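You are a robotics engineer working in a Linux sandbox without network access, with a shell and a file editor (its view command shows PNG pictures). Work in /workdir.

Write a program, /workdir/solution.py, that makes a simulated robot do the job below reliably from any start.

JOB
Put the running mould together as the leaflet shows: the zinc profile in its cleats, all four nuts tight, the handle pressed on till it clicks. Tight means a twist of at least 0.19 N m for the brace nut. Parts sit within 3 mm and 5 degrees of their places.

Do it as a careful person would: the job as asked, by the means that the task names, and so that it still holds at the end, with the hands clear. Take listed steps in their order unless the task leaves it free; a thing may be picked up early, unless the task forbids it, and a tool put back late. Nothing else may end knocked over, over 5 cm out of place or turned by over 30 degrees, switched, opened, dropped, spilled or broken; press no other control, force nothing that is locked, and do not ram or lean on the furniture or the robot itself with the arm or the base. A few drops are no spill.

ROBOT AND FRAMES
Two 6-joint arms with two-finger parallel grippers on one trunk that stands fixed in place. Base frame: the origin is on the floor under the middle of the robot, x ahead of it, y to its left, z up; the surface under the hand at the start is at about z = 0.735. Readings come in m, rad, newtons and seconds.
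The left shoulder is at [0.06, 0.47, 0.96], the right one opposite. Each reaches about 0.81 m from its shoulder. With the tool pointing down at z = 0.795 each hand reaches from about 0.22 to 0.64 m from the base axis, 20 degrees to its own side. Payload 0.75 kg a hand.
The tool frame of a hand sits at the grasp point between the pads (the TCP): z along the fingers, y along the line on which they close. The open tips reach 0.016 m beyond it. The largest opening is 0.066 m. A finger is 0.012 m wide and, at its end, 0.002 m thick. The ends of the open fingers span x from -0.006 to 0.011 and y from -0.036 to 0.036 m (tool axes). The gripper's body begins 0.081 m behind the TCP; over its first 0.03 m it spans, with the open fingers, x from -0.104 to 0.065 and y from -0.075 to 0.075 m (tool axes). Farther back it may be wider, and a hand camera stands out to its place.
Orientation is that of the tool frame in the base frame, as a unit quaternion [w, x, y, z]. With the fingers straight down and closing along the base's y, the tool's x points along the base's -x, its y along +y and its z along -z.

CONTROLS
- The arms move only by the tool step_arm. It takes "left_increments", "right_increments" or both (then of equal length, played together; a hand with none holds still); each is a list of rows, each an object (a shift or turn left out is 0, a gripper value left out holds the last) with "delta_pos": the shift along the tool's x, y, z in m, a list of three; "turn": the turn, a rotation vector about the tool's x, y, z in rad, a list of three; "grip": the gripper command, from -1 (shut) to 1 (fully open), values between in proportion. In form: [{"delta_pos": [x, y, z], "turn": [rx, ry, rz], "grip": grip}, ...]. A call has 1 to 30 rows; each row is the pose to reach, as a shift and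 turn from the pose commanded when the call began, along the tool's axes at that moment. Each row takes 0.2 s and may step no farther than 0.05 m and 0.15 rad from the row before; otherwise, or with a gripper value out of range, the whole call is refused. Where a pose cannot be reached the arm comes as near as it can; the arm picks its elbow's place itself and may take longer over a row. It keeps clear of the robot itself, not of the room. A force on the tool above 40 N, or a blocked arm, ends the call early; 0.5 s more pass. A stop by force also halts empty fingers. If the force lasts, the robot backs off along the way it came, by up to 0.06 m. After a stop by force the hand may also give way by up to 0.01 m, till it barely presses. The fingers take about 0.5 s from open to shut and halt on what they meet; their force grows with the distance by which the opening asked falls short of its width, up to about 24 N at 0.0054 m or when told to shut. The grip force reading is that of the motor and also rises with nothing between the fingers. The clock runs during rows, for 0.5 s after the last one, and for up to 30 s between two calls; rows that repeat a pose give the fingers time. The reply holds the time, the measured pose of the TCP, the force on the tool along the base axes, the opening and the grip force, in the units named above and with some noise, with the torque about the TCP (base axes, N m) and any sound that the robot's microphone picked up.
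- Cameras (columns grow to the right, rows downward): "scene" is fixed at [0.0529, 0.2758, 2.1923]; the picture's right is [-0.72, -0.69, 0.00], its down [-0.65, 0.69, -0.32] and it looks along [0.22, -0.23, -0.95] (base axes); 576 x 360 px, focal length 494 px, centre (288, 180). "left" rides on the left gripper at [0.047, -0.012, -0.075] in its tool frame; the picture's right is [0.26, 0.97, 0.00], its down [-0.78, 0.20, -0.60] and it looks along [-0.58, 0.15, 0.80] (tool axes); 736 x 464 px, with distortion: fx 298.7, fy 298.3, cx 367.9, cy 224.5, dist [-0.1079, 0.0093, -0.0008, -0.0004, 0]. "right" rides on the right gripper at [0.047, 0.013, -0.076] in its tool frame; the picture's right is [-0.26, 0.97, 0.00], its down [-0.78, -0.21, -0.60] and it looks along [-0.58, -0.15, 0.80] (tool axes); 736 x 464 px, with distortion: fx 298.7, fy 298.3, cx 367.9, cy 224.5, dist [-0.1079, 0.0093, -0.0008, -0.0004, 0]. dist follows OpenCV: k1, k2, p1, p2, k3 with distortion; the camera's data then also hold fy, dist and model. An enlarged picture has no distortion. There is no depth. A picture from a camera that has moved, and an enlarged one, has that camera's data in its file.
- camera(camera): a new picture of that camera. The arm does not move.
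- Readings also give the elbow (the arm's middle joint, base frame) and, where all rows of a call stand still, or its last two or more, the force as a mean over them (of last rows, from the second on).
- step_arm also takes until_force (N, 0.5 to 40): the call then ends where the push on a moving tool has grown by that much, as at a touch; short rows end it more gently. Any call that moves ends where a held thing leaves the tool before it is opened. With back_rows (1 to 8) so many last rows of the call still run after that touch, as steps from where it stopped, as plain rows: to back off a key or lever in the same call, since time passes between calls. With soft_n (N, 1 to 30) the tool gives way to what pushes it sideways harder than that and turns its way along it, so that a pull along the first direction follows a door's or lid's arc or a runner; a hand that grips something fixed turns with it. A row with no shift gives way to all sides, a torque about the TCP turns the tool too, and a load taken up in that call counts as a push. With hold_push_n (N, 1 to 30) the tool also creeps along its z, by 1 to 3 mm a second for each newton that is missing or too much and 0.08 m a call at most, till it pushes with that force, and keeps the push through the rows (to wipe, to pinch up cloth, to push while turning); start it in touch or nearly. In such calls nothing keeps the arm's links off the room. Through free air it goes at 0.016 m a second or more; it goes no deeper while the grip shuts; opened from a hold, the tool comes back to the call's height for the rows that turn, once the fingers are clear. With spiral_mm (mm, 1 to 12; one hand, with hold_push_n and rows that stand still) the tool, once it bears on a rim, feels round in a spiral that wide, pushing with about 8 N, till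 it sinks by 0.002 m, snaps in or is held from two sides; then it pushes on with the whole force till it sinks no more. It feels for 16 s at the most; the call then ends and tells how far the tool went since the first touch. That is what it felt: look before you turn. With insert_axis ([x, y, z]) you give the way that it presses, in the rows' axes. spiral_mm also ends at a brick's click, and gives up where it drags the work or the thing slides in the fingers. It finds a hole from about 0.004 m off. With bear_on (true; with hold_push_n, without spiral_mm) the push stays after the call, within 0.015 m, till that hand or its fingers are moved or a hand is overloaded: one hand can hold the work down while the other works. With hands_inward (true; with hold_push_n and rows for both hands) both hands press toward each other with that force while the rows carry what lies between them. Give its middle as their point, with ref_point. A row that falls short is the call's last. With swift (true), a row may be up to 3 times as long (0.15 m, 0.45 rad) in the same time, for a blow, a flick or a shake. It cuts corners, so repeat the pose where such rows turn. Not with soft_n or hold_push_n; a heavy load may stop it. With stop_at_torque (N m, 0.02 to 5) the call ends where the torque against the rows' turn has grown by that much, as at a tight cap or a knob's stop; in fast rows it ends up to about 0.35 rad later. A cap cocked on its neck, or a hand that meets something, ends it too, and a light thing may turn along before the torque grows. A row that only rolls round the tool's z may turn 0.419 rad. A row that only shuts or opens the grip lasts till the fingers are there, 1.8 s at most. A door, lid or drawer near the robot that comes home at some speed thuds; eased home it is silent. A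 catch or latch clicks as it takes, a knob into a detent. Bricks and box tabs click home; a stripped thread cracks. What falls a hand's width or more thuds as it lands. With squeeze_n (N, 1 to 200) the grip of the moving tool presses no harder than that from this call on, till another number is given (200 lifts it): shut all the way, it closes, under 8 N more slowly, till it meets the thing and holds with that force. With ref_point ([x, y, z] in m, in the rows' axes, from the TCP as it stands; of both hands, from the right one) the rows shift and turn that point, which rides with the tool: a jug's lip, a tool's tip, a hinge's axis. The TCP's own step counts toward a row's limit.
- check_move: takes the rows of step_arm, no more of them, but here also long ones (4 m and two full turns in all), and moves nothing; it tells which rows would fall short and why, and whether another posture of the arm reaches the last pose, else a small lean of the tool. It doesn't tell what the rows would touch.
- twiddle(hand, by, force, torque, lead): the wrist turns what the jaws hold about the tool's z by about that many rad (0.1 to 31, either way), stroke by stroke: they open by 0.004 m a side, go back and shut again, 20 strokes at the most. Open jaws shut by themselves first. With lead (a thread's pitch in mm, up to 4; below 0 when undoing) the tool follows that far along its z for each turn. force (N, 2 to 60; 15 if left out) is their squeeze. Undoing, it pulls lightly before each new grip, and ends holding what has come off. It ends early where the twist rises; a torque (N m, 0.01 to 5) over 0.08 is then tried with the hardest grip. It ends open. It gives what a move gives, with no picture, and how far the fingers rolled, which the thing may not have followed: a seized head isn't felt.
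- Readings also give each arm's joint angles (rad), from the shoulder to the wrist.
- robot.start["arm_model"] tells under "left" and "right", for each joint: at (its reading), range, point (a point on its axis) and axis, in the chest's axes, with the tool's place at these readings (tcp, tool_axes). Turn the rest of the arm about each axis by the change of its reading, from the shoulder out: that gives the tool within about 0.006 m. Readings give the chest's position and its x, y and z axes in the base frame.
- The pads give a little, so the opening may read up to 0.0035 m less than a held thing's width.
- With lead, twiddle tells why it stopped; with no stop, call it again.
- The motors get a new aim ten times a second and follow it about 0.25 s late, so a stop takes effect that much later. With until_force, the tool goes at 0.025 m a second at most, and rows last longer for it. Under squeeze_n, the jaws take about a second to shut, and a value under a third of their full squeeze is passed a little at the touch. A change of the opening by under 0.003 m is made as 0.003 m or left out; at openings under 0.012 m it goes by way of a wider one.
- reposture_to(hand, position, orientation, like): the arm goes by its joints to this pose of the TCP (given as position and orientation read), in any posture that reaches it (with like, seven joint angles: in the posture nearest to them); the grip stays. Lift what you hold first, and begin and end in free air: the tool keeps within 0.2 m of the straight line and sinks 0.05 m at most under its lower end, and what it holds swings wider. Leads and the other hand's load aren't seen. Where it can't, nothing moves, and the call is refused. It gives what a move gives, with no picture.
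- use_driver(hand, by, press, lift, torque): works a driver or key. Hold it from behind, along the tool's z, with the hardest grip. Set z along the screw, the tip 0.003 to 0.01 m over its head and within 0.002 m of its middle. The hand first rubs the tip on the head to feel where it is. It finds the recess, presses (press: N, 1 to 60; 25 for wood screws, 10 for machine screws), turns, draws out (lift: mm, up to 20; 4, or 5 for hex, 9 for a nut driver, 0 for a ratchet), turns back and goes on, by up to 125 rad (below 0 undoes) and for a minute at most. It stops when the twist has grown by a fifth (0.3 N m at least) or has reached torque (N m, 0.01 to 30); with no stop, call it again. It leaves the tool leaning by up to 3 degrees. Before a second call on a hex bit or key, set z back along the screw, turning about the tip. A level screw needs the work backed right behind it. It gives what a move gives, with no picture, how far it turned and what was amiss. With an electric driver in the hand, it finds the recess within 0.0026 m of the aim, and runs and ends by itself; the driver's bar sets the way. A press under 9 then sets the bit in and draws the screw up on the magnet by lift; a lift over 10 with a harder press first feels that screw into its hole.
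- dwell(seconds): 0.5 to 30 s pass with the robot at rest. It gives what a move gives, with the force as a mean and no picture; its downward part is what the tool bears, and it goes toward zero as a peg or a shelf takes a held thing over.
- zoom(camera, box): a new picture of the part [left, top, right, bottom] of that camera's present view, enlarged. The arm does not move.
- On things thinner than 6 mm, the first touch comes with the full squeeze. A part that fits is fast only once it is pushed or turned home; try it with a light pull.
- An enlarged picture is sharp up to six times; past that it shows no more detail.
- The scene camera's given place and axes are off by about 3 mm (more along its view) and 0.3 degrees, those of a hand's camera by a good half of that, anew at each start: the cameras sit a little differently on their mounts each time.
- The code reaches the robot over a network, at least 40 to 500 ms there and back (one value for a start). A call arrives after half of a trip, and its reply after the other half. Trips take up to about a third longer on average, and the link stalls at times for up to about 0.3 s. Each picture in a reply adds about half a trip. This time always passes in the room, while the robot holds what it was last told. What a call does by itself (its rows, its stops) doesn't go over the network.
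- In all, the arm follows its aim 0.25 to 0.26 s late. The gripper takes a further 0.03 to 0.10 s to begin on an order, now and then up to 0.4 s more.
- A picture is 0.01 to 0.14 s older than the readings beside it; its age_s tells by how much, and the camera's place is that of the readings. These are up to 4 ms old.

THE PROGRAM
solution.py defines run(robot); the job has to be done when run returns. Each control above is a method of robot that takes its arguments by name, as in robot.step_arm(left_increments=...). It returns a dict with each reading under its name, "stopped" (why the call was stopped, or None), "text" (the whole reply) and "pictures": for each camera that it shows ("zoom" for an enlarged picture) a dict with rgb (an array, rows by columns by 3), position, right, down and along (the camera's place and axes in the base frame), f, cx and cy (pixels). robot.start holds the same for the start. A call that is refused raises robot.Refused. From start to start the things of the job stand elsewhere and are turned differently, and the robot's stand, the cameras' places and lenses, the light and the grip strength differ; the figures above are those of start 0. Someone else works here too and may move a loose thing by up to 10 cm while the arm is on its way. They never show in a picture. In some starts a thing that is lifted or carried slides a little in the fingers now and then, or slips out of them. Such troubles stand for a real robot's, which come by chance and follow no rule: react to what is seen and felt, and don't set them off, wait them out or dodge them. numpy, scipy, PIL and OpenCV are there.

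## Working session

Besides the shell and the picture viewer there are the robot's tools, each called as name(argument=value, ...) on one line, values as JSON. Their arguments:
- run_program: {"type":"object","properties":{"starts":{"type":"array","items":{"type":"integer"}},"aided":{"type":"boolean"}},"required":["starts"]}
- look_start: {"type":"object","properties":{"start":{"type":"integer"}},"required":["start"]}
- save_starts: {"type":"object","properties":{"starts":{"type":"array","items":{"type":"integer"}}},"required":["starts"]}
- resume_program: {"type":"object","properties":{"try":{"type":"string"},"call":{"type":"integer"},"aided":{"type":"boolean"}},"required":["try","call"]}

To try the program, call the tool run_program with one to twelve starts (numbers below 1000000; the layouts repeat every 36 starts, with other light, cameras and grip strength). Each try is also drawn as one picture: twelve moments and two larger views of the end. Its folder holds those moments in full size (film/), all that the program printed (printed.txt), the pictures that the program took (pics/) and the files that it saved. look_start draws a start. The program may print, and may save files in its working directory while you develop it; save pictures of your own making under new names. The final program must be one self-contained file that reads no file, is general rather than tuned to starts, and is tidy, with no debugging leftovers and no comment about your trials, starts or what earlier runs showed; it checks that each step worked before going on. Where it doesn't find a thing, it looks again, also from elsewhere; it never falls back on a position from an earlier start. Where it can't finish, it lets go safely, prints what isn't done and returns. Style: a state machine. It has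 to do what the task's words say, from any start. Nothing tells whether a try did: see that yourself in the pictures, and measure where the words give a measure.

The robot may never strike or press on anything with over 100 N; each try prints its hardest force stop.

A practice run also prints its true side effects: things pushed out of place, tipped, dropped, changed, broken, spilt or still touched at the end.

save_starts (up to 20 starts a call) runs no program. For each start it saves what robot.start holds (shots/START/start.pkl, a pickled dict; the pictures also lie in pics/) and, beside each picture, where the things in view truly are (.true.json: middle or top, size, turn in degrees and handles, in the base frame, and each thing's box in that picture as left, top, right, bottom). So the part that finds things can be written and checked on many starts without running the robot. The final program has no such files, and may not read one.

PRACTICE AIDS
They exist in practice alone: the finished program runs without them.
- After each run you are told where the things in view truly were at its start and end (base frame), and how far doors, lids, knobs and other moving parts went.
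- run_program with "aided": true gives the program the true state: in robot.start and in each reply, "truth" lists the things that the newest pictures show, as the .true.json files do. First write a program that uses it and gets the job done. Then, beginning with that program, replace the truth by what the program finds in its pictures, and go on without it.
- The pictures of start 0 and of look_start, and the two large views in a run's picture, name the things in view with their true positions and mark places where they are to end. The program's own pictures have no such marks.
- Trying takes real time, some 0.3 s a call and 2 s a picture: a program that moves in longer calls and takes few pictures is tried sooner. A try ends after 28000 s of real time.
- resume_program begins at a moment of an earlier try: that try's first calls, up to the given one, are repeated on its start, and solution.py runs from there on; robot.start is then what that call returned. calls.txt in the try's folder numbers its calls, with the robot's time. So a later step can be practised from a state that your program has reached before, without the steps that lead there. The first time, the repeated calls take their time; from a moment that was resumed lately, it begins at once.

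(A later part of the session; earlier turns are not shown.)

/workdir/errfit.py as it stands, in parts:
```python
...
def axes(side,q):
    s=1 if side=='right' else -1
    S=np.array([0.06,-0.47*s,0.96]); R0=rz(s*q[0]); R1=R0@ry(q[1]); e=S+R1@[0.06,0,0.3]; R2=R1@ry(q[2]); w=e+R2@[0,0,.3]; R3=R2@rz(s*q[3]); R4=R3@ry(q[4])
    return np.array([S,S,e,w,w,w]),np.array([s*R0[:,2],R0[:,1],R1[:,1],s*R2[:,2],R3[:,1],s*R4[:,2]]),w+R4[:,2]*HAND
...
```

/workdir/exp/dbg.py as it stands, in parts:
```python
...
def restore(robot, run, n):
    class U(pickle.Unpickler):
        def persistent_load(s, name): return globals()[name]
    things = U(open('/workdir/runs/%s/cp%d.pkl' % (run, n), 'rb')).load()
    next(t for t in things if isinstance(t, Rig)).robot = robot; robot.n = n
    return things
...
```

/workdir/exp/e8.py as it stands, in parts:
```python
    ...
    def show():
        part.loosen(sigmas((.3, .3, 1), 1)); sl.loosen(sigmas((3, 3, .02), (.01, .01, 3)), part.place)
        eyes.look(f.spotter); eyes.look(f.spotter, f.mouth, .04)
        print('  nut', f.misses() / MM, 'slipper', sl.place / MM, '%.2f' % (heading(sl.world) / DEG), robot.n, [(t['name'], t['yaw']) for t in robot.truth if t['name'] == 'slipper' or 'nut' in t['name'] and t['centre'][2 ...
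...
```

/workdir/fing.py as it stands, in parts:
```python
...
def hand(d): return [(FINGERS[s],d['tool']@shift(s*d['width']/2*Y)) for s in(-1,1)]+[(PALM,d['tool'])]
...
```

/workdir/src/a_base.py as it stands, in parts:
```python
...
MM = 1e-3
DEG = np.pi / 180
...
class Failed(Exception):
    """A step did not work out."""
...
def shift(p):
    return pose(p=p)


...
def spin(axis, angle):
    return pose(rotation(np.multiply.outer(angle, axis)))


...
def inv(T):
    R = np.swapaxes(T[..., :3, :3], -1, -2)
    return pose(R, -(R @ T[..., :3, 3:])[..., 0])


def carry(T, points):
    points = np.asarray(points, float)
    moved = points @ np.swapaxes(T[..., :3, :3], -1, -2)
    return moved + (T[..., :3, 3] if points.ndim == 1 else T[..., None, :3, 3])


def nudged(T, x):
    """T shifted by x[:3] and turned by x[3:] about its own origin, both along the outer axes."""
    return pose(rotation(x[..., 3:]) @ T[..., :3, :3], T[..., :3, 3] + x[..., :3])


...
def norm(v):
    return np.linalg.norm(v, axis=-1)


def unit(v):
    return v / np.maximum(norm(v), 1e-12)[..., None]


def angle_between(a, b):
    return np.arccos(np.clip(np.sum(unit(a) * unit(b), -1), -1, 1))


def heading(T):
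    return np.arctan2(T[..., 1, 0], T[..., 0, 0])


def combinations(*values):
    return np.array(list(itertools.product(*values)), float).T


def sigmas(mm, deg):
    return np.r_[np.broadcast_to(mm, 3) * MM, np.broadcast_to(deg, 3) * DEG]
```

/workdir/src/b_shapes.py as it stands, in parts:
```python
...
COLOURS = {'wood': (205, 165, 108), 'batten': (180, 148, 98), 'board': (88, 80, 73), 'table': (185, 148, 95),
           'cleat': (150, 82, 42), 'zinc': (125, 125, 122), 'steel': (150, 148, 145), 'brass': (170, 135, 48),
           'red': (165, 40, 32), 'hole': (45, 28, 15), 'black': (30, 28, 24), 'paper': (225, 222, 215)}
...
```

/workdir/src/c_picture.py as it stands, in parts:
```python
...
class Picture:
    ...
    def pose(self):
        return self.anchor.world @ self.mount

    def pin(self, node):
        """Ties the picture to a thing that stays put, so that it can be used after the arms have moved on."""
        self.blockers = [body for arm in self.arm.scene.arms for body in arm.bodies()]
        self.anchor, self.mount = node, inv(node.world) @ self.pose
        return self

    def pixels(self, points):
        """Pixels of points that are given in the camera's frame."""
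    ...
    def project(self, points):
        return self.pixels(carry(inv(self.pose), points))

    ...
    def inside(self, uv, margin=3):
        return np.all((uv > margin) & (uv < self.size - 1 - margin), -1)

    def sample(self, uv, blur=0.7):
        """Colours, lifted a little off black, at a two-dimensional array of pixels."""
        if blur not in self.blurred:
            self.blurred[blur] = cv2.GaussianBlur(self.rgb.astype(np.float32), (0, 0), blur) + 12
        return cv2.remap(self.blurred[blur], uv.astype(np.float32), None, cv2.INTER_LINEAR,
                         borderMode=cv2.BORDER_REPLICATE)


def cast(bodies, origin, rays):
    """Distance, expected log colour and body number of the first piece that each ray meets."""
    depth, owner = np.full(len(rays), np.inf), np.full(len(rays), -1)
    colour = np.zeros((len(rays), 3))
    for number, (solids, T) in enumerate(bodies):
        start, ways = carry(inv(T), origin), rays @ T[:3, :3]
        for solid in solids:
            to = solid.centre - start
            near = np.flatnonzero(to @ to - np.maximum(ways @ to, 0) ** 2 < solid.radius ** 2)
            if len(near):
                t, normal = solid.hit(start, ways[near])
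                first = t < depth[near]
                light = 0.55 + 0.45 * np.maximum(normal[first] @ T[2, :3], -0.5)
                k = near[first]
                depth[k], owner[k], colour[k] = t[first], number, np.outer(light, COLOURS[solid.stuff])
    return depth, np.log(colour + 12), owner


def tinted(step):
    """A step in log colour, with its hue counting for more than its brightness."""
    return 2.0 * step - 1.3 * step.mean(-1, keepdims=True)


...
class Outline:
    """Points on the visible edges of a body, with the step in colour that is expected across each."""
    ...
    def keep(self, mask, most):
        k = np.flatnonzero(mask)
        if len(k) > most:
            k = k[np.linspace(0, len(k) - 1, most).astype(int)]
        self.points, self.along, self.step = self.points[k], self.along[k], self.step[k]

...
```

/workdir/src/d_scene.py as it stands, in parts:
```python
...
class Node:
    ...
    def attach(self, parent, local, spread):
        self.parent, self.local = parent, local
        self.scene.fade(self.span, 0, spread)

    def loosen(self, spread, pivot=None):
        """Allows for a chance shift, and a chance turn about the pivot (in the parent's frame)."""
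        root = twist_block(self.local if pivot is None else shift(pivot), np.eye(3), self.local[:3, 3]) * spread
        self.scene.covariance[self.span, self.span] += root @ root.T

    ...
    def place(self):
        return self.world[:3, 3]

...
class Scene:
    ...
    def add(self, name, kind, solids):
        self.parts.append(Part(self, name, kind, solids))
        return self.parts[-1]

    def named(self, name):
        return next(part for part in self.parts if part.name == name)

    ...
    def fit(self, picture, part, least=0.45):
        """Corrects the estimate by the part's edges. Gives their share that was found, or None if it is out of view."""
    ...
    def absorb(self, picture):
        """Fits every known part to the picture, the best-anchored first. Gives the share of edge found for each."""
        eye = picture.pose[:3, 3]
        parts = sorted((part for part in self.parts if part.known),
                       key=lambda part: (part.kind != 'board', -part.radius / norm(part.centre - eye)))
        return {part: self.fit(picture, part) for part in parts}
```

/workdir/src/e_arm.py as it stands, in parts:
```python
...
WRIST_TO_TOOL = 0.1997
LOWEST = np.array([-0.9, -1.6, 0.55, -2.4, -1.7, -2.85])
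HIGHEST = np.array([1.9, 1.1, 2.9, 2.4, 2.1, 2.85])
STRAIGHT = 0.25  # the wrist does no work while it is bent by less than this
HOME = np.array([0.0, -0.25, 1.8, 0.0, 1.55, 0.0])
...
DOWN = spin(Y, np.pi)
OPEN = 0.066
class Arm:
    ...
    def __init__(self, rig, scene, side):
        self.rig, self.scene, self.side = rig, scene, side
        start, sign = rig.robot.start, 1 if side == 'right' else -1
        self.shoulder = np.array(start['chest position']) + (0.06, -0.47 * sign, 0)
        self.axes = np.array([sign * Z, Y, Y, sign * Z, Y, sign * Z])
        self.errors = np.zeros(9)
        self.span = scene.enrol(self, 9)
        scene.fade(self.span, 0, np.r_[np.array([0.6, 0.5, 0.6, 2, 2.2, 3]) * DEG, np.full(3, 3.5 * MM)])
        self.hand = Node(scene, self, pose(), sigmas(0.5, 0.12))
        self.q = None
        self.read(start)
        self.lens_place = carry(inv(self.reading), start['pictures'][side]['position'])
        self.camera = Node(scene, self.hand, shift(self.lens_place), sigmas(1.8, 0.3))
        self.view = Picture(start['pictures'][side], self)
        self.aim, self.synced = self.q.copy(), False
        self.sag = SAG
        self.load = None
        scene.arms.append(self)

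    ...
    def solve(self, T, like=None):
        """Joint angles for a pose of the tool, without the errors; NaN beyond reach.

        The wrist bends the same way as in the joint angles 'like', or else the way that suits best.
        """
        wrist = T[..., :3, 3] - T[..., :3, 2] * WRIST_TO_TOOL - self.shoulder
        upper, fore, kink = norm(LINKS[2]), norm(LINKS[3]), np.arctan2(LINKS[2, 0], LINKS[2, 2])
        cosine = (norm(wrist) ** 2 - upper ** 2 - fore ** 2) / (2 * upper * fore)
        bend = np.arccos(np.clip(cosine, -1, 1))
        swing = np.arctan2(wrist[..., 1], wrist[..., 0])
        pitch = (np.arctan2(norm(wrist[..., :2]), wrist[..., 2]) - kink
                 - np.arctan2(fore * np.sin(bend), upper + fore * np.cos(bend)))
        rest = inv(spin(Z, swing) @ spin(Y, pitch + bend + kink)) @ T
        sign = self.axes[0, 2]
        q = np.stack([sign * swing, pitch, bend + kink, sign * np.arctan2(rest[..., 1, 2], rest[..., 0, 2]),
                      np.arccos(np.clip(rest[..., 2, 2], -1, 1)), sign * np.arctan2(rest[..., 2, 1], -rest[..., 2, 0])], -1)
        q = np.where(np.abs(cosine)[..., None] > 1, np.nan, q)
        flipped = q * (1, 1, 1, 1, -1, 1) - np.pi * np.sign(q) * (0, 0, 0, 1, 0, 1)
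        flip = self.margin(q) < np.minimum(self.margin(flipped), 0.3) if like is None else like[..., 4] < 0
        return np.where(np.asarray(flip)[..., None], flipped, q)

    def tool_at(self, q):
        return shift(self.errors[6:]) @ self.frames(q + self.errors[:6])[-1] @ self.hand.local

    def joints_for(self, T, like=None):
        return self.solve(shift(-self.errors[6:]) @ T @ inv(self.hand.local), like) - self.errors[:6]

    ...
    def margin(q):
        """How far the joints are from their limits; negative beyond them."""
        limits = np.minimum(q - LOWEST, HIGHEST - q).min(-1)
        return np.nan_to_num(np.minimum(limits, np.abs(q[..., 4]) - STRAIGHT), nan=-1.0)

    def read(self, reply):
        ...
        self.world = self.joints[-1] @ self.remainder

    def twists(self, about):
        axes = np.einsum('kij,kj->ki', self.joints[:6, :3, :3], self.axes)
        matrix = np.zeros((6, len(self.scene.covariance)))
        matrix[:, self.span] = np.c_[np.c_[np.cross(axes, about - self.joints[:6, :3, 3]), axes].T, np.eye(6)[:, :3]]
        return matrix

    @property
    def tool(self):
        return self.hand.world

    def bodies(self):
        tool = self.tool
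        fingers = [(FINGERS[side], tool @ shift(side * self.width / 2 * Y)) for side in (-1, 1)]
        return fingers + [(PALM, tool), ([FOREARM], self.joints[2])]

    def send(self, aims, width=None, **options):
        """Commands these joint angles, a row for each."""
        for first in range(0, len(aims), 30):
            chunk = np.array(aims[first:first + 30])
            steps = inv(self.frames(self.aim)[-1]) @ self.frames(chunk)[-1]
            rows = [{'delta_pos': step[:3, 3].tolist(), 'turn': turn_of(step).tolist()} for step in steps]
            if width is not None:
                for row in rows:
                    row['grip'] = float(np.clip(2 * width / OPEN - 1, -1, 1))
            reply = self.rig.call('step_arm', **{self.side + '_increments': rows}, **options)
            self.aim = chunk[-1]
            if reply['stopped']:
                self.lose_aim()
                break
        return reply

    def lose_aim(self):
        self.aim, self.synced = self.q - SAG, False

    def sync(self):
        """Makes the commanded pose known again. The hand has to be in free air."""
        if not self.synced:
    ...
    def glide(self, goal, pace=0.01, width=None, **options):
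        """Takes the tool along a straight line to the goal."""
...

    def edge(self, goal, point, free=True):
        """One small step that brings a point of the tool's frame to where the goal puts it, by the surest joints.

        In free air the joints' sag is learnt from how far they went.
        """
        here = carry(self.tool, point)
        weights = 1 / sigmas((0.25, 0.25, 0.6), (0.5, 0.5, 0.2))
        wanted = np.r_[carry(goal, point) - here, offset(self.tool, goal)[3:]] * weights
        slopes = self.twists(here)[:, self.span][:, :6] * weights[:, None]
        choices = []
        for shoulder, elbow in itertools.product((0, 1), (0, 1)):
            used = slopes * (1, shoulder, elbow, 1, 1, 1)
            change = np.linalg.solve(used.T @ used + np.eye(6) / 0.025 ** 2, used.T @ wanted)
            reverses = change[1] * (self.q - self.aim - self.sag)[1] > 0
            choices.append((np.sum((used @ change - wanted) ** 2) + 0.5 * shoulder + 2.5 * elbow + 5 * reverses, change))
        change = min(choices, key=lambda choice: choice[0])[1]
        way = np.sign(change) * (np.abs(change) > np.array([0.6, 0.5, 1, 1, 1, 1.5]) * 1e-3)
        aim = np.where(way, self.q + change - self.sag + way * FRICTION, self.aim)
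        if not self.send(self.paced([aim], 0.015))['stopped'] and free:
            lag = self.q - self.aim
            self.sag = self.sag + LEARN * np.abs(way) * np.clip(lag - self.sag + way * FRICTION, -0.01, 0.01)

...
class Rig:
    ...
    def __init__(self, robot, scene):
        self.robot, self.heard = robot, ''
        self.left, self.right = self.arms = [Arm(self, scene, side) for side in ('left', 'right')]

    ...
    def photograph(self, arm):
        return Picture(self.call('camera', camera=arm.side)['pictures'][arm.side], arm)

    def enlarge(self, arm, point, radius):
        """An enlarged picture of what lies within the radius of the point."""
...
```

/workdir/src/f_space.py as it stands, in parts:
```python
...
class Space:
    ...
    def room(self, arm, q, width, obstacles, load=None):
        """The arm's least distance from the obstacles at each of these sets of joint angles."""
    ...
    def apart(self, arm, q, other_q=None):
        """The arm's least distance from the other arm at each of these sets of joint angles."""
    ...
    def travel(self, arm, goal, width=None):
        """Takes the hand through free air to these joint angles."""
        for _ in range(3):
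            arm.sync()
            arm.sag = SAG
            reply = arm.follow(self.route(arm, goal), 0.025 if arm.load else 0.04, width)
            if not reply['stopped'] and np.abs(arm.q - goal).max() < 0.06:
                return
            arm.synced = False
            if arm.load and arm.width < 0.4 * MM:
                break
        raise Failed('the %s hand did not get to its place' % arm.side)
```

```bash
cd /workdir && cp -r src src_old3 && python - <<'E'
import re
def sub(f, a, b, n=1):
    s=open(f).read(); assert a in s, (f,a); open(f,'w').write(s.replace(a,b,n))
# ---- arm
sub('src/e_arm.py','LOWEST = np.array([-0.9, -1.6, 0.55, -2.4, -1.7, -2.85])\nHIGHEST = np.array([1.9, 1.1, 2.9, 2.4, 2.1, 2.85])',
 'LOWEST = np.array([-0.9, -1.6, 0.5, -2.4, -1.7, -2.85])\nHIGHEST = np.array([1.9, 1.21, 2.9, 2.4, 2.1, 2.85])')
sub('src/e_arm.py','        self.load = None\n','        self.load, self.load_width = None, 0\n')
sub('src/e_arm.py','''            if reply['stopped']:
                self.lose_aim()
                break
        return reply
''','''            if reply['stopped']:
                self.lose_aim()
            if self.load and self.width < 0.4 * self.load_width:
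                part, self.load = self.load, None
                part.lose()
                raise Failed('the %s slipped out of the fingers' % part.name)
            if reply['stopped']:
                break
        return reply
''')
sub('src/e_arm.py','''    def edge(self, goal''','''    def rise(self, height):
        """Takes the tool straight up, as far towards this height as it reaches."""
        goals = shift(np.outer(np.linspace(height, 0, 12), Z)) @ self.tool
        self.glide(goals[np.argmax(self.margin(self.joints_for(goals, self.q)) > min(self.margin(self.q), 0) - 0.05)])

    def edge(self, goal''')
sub('src/e_arm.py','''        self.robot, self.heard = robot, \'\'
''','''        self.robot = robot
''')
sub('src/f_space.py','''            arm.synced = False
            if arm.load and arm.width < 0.4 * MM:
                break
        raise Failed('the %s hand did not get to its place' % arm.side)
''','''            arm.synced = False
        raise Failed('the %s hand did not get to its place' % arm.side)

    def park(self):
        """Takes the empty hands out of the way, the one that is nearer to its rest first."""
        for arm in sorted(self.rig.arms, key=lambda arm: norm(arm.tool[:3, 3] - arm.tool_at(HOME)[:3, 3])):
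            if not arm.load and np.abs(arm.q - HOME).max() > 0.1:
                self.travel(arm, HOME)
''')
sub('src/d_scene.py','''    @property
    def body(self):
        return self.solids, self.world
''','''    @property
    def body(self):
        return self.solids, self.world

    def move_to(self, parent, T, spread):
        self.attach(parent, inv(parent.world) @ T, spread)
        self.known = True

    def lose(self):
        """Keeps the pose only as a hint where to look."""
        self.attach(None, self.world, np.zeros(6))
        self.known = False
''')
E
cat > src/g_eyes.py <<'E'


# ---------------------------------------------------------------- looking

BOARD_TOP = 0.744
BOARD_HALF = np.array([0.1795, 0.45])
SEEN = 0.45  # the share of a part's edges that has to be found
FLAT = sigmas((1, 1, 0.02), (0.01, 0.01, 0.6))
# Where the large parts stand in the kit, on the board: x, y and z in mm, and the heading in degrees.
KIT = {'slipper': (-5.5, 70, 0, 0), 'stock': (89.6, -251, 0, 0), 'zinc': (4.6, -295.7, 0, 0),
       'long brace': (94.6, 300.5, 8, 91), 'short brace': (34.6, 300.5, 8, 88)}
# Views of the board's left half: the point in mm, the distance in m, and slant, bearing and lean in degrees.
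SURVEY = [((20, 220), 0.47, 10, 35, 0), ((-90, 70), 0.34, 15, 10, 15), ((130, 110), 0.36, 35, -30, -10),
          ((130, 400), 0.33, 25, 50, 0), ((-90, 430), 0.30, 0, -25, 15), ((-110, 260), 0.30, 5, 85, -15),
          ((120, 270), 0.28, 45, 0, 12), ((-20, 90), 0.30, 25, -70, 0)]


def attitude(bearing, tilt, lean=0.0):
    """The tool turned to a bearing, then tilted with its camera underneath, then leant sideways."""
    return spin(Z, bearing) @ spin(Y, -np.asarray(tilt)) @ spin(X, lean) @ DOWN


def bearing_of(way):
    return np.arctan2(way[..., 1], way[..., 0])


class Eyes:
    """Points the hand cameras, and keeps the scene up to date with what they see."""

    def __init__(self, rig, scene, space):
        self.rig, self.scene, self.space = rig, scene, space
        self.board = scene.named('board')

    def viewpoint(self, arm, point, distance, slant, bearing, lean=0.0, sight=13 * DEG, clear=None, others=()):
        """Joint angles for a view of the point that is as near to the one described as reach and room allow.

        The line of sight slants from the vertical, and passes the fingers at the angle 'sight' to the tool's axis.
        With 'clear', nothing farther than that from the point may block it.
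        'Others' are joint angles that the other arm is going to have.
        """
        scale, tilted, turned = combinations((1, 0.85, 0.7, 1.2, 1.45), np.arange(-30, 31, 10) * DEG,
                                             np.arange(-90, 91, 15) * DEG)
        T = attitude(bearing_of(point - arm.shoulder) + bearing + turned, slant - sight + tilted, lean)
        T = shift(point) @ T @ shift(-arm.lens_place - np.outer(scale * distance, (-np.sin(sight), 0, np.cos(sight))))
        q = arm.joints_for(T)
        usable, obstacles = arm.margin(q) > 0.1, self.space.obstacles()
        if clear is not None:
            ways = unit(carry(T, arm.lens_place) - point)
            bodies = obstacles + self.rig.other(arm).bodies()
            for start in point + 0.008 * np.array([X, -X, Y, -Y]):
                usable &= np.isinf(cast(bodies, start, ways, clear)[0])
        order = np.argsort(2 * np.abs(np.log(scale)) + 2 * np.abs(tilted) + 1.5 * np.abs(turned) + (q[:, 4] < 0))
        q = q[order[usable[order]]]
        for first in range(0, len(q), 12):
            some = q[first:first + 12]
            rooms = [self.space.apart(arm, some, other) for other in [self.rig.other(arm).q, *others]]
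            free = np.min(rooms + [self.space.room(arm, some, OPEN, obstacles)], 0) > 0.025
            if free.any():
                return some[free][0]
        return None

    def picture(self, arm, point=None, radius=0.03):
        return self.rig.photograph(arm) if point is None else self.rig.enlarge(arm, point, radius)

    def look(self, arm, point=None, radius=0.03):
        """Fits the scene to a new picture, enlarged if a point is given."""
        picture = self.picture(arm, point, radius)
        return picture, self.scene.absorb(picture)

    def sees(self, look, part, spread, pivot=None):
        """Whether the look shows the part; None if it is out of view. It may have strayed by many spreads."""
        picture, shares = look
        if shares.get(part) is None or shares[part] >= SEEN:
            return shares.get(part) and True
        covariance = self.scene.covariance.copy()
        for scale in (3, 8):
            part.loosen(scale * spread, pivot)
            if (self.scene.fit(picture, part, SEEN + 0.1) or 0) >= SEEN + 0.1:
                return True
        self.scene.covariance = covariance
        return False

    def watch_from_side(self, arm, point, others):
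        """Points the other hand's camera at the place where this arm works. Gives that hand, if it has a view."""
        other = self.rig.other(arm)
        q = None if other.load else self.viewpoint(other, point, 0.3, 65 * DEG, 0, clear=0.025, others=others)
        if q is None:
            return None
        self.space.travel(other, q)
        self.look(other)
        return other

    def views(self, point, distance, angles):
        """Takes the nearer hand to views of the point, one for each slant and bearing, and yields that hand."""
        arm = self.rig.left if point[1] > 0 else self.rig.right
        for slant, bearing in angles:
            for arm in (arm, self.rig.other(arm)):
                other = self.rig.other(arm)
                if not other.load and np.abs(other.q - HOME).max() > 0.1:
                    self.space.travel(other, HOME)
                q = self.viewpoint(arm, point, distance, slant * DEG, bearing * DEG, clear=0.03)
                if q is not None:
                    self.space.travel(arm, q)
                    yield arm
                    break

    # ------------------------------------------------------------ how things rest

    def ground(self, points):
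        """Height of the board or the table under these points."""
        local = carry(inv(self.board.world), points)
        return self.board.place[2] - 9 * MM * np.any(np.abs(local[..., :2]) > BOARD_HALF, -1)

    def rested(self, part, T):
        """These poses of a part, lowered or raised until it lies on the board or the table."""
        corners = carry(T, part.corners)
        return shift(np.multiply.outer((self.ground(corners) - corners[..., 2]).max(-1), Z)) @ T

    def settled(self, part, T):
        """The pose that a part comes to rest in when it is let go in pose T."""
        return self.rested(part, levelled(T) if angle_between(T[:3, 2], Z) < 45 * DEG else T)

    # ------------------------------------------------------------ finding things

    def find_board(self, picture):
        """Slides a drawing of the board and its large parts over the picture until their colours agree."""
        board, camera = self.board, picture.pose[:3, 3]
        board.local, board.known = shift((0.45, 0, BOARD_TOP)), True
        grid = combinations(np.arange(-0.19, 0.25, 0.012), np.arange(-0.52, 0.52, 0.012), [0]).T
        rays = unit(carry(board.world, grid) - camera)
        depth, colour, _ = cast([part.body for part in self.scene.parts if part.known], camera, rays)
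        met = np.isfinite(depth)
        points, colour = carry(inv(board.world), camera + rays[met] * depth[met, None]), tinted(colour[met])
        x, y, yaw = combinations(np.arange(0.25, 0.66, 0.012), np.arange(-0.24, 0.25, 0.012),
                                 np.arange(-12, 13, 6) * DEG)
        poses = shift(np.c_[x, y, np.full(len(x), BOARD_TOP)]) @ spin(Z, yaw)
        cells = combinations(np.arange(2, picture.size[0], 4), np.arange(2, picture.size[1], 4)).T
        free = np.isinf(cast(picture.arm.bodies(), camera, picture.rays(cells))[0]).reshape(picture.size // 4).T
        scores = []
        for some in np.array_split(poses, 100):
            uv = picture.pixels(carry(inv(picture.pose) @ some, points))
            weight = cv2.remap(np.float32(free), np.float32(uv / 4), None, cv2.INTER_NEAREST)[..., None]
            seen, expected = (v - np.sum(v * weight, 1, keepdims=True) / (weight.sum(1, keepdims=True) + 1)
                              for v in (tinted(np.log(picture.sample(uv, 2))), colour))
            both, first, second = (np.sum(v * weight, (1, 2)) for v in (seen * expected, seen ** 2, expected ** 2))
            scores.append(both / np.sqrt(first * second + 1e3))
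        board.attach(None, poses[np.argmax(np.concatenate(scores))], sigmas((25, 25, 1), (0.02, 0.02, 3)))
        board.known = (self.scene.fit(picture, board, 0.4) or 0) >= 0.4
        return board.known

    def locate_board(self):
        """Finds the board, and with it the large parts in their places in the kit."""
        for name, (x, y, z, yaw) in KIT.items():
            part = self.scene.named(name)
            part.attach(self.board, shift(np.array([x, y, z]) * MM) @ spin(Z, yaw * DEG),
                        sigmas((2, 2, 0.05), (0.03, 1 if name == 'zinc' else 0.03, 1.5)))
            part.known = True
        for bearing, arm in itertools.product((35, 0, 70), self.rig.arms):
            self.space.park()
            point = np.array([0.43, -0.12 * arm.sign, BOARD_TOP])
            self.space.travel(arm, self.viewpoint(arm, point, 0.5, 10 * DEG, -arm.sign * bearing * DEG, sight=22 * DEG))
            picture = self.rig.photograph(arm)
            if self.find_board(picture):
                self.scene.absorb(picture)
                return
        raise Failed('the board is not to be seen')

    def survey(self, turn=0):
        """Pictures of the whole table from both hands. They also teach the scene the arms' errors."""
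        pictures = []
        for arm in self.rig.arms:
            self.space.travel(self.rig.other(arm), HOME, OPEN)
            for (x, y), distance, slant, bearing, lean in SURVEY:
                point = carry(self.board.world, np.array([x, -arm.sign * y, 0]) * MM)
                q = self.viewpoint(arm, point, distance, slant * DEG, -arm.sign * (bearing + turn) * DEG,
                                   -arm.sign * lean * DEG, 22 * DEG)
                if q is not None:
                    self.space.travel(arm, q, OPEN)
                    pictures.append(self.look(arm)[0].pin(self.board))
        return pictures

    def look_around(self, point, distance, angles):
        return [self.look(arm)[0].pin(self.board) for arm in self.views(point, distance, angles)]

    def colour_votes(self, pictures, points):
        """How clearly the pictures show each small part's colour at these points, and how many show them at all."""
        votes, views = np.zeros((3, len(points))), np.zeros(len(points))
        for picture in pictures:
            eye, bodies = picture.pose[:3, 3], self.scene.bodies(picture)
            uv, to = picture.project(points), points - eye
            k = np.flatnonzero(picture.inside(uv) & (angle_between(to, picture.pose[:3, 2]) < 1.1) & (norm(to) < 0.7))
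            k = k[cast(bodies, eye, unit(to[k]))[0] > norm(to[k])]
            grid = combinations(np.arange(10, picture.size[0], 30), np.arange(10, picture.size[1], 30)).T
            bare = norm(cast(bodies, eye, picture.rays(grid))[1] - np.log(np.add(COLOURS['board'], 12))) < 0.01
            if len(k) and bare.sum() > 5:
                board = np.median(picture.sample(grid[None, bare], 1)[0], 0)
                colour = np.log(picture.sample(uv[None, k], 1)[0] / board)
                red, blue = colour[:, 0] - colour[:, 1], colour[:, 2] - colour[:, 1]
                warmth, handle = red + 0.4 * blue, np.clip((red - 0.55) / 0.15, 0, 1)
                votes[:, k] += [np.clip((-warmth - 0.05) / 0.05, 0, 1),
                                np.clip((warmth - 0.07) / 0.06, 0, 1) * (1 - handle) * (blue < -0.5 * red), handle]
                views[k] += 1
        return dict(zip(('nut', 'pillar', 'handle'), votes / (views + 0.6))), views

    def candidates(self, pictures):
        """Spots where small parts may lie, the likeliest first, and the points of the table that no picture shows."""
        xs, ys = np.arange(-0.2, 0.27, 0.004), np.arange(-0.54, 0.54, 0.004)
        points = carry(self.board.world, combinations(xs, ys, [0]).T)
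        points[:, 2] = self.ground(points) + 10 * MM
        votes, views = self.colour_votes(pictures, points)
        spots = []
        for kind, vote in votes.items():
            vote = cv2.GaussianBlur(vote.reshape(len(xs), len(ys)), (0, 0), 1.3).ravel()
            for _ in range(12):
                peak, distance = vote.max(), norm(points[:, :2] - points[vote.argmax(), :2])
                if peak < 0.15:
                    break
                blob = (distance < (0.045 if kind == 'pillar' else 0.018)) & (vote > 0.75 * peak)
                spot = np.average(points[blob], 0, vote[blob])
                spots.append((peak, kind, spot))
                vote[(distance < 0.02) | blob | (norm(points - spot) < 0.02)] = 0
        return [(kind, spot) for _, kind, spot in sorted(spots, key=lambda entry: -entry[0])], points[views == 0]

    def recognise(self, part, pictures, spot):
        """Finds how a round part lies near the spot. Tries its usual posture first, then all the others."""
        usual = [(81, a) for a in range(0, 360, 15)] if part.kind == 'handle' else [(0, 0)]
        every = [(tilt, a) for tilt in range(0, 91 if part.kind == 'pillar' else 181, 15)
                 for a in np.linspace(0, 360, int(23 * np.sin(tilt * DEG)) + 1, endpoint=False)]
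        reach = 0.021 if part.kind == 'pillar' else 0.015
        moves = shift(spot + combinations(*[np.arange(-reach, reach + MM, 0.003)] * 2, [0]).T)
        best = (0, None)
        for postures, enough in ((usual, 0.72), (every, 0.5)):
            ranked = []
            for tilt, bearing in postures:
                poses = self.rested(part, moves @ spin(Z, bearing * DEG) @ spin(Y, tilt * DEG) @ shift(-part.middle))
                scores = np.zeros(len(poses))
                for picture in pictures:
                    body = part.solids, poses[len(poses) // 2]
                    outline = Outline(picture, body, self.scene.bodies(picture, part), 70)
                    if len(outline) > 11:
                        scores += outline.scores(poses, 2 * MM * picture.focal[0] / norm(spot - picture.pose[:3, 3]))
                ranked.append((scores.max(), poses[scores.argmax()]))
            for _, T in sorted(ranked, key=lambda entry: -entry[0])[:5]:
                for spread in (sigmas((2, 2, 1), 5), sigmas(1, 3)):
                    part.move_to(self.board, T, spread)
                    shares = [self.scene.fit(picture, part, 0.3) for picture in pictures]
                    T = part.world
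                best = max(best, (np.mean([s for s in shares if s is not None] or [0]), T), key=lambda entry: entry[0])
            if best[0] > enough:
                T = best[1]
                if angle_between(T[:3, 2], Z) < 7 * DEG and abs(T[2, 3] - self.ground(T[:3, 3])) < 3 * MM:
                    part.move_to(self.board, self.settled(part, T), sigmas((1, 1, 0.2), 0.2))
                else:
                    part.move_to(self.board, T, sigmas(1, 2))
                return
        part.known = False

    def slide_to_fit(self, part, pictures, T, reach, turn):
        """Finds a large part that stands as in pose T, but up to reach away and turned by up to turn."""
        step, centre = max(0.005, part.radius / 25), carry(T, part.middle)
        x, y, yaw = combinations(*[np.arange(-reach, reach + MM, step)] * 2, np.arange(-turn, turn + MM, 5 * DEG))
        poses = shift(centre + np.c_[x, y, 0 * x]) @ spin(Z, yaw) @ shift(-centre) @ T
        best, hint, part.known = (0.6, None), part.world, False
        outlines = [Outline(picture, (part.solids, T), self.scene.bodies(picture), 400) for picture in pictures]
        outlines = sorted((outline for outline in outlines if len(outline) > 25), key=len, reverse=True)[:3]
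        for outline in outlines:
            outline.keep(np.ones(len(outline)), 110)
            picture = outline.picture
            scores = outline.scores(poses, max(2, step * picture.focal[0] / norm(centre - picture.pose[:3, 3])))
            for _ in range(4):
                k = scores.argmax()
                part.move_to(self.board, poses[k], sigmas((4, 4, 0.1), (0.05, 0.05, 2.5)))
                shares = [self.scene.fit(other.picture, part) for other in [outline] + outlines][1:]
                share = np.mean([s for s in shares if s is not None] or [0])
                best = max(best, (share, part.world), key=lambda entry: entry[0])
                scores[(np.hypot(x - x[k], y - y[k]) < 3 * step) & (np.abs(yaw - yaw[k]) < 12 * DEG)] = -1
            if best[0] > 0.8:
                break
        part.move_to(self.board, hint if best[1] is None else best[1], sigmas((2, 2, 0.1), (0.05, 0.05, 1)))
        part.known = best[1] is not None

    def missing(self):
        return [part for part in self.scene.parts if not part.known and part.kind != 'leaflet']

    def search(self, pictures):
        """Finds the missing parts that the pictures show. Gives the points of the table that they do not show."""
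        for part in self.missing():
            if not part.round:
                level = levelled(part.world)
                for T, turn in ((level, 30 * DEG), (self.rested(part, level), 90 * DEG)):
                    if not part.known:
                        self.slide_to_fit(part, pictures, T, 0.12, turn)
        spots, unseen = self.candidates(pictures)
        for kind, spot in spots:
            parts = [part for part in self.missing() if part.kind == kind]
            if parts and self.colour_votes(pictures, spot[None])[0][kind][0] > 0.1:
                closer = []
                for arm in self.views(spot, 0.22, ((30, 35), (50, -25))):
                    self.look(arm)
                    closer.append(self.rig.enlarge(arm, spot, 0.045).pin(self.board))
                self.recognise(parts[0], closer, spot)
        return unseen
E
python - <<'E'
def sub(f, a, b, n=1):
    f='/workdir/'+f; s=open(f).read(); assert a in s, (f,a); open(f,'w').write(s.replace(a,b,n))
sub('src/a_base.py','''def heading(T):''','''def levelled(T):
    """T turned about its origin, the shortest way, until its z is vertical."""
    up = Z if T[2, 2] > 0 else -Z
    return nudged(T, np.r_[0, 0, 0, unit(np.cross(T[:3, 2], up)) * angle_between(T[:3, 2], up)])


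def heading(T):''')
sub('src/c_picture.py','''def cast(bodies, origin, rays):
    """Distance, expected log colour and body number of the first piece that each ray meets."""''','''def cast(bodies, origin, rays, beyond=0):
    """Distance, expected log colour and body number of the first piece that each ray meets beyond a distance."""''')
sub('src/c_picture.py','first = t < depth[near]','first = (t < depth[near]) & (t > beyond)')
sub('src/c_picture.py','''        self.anchor, self.mount = node, inv(node.world) @ self.pose
''','''        self.anchor, self.mount, self.blurred = node, inv(node.world) @ self.pose, {}
''')
sub('src/e_arm.py','''        start, sign = rig.robot.start, 1 if side == 'right' else -1
''','''        start, sign = rig.robot.start, 1 if side == 'right' else -1
        self.sign = sign
''')
sub('src/e_arm.py','''        sign = self.axes[0, 2]
''','''        sign = self.sign
''')
E
```

```text
(no output)
```

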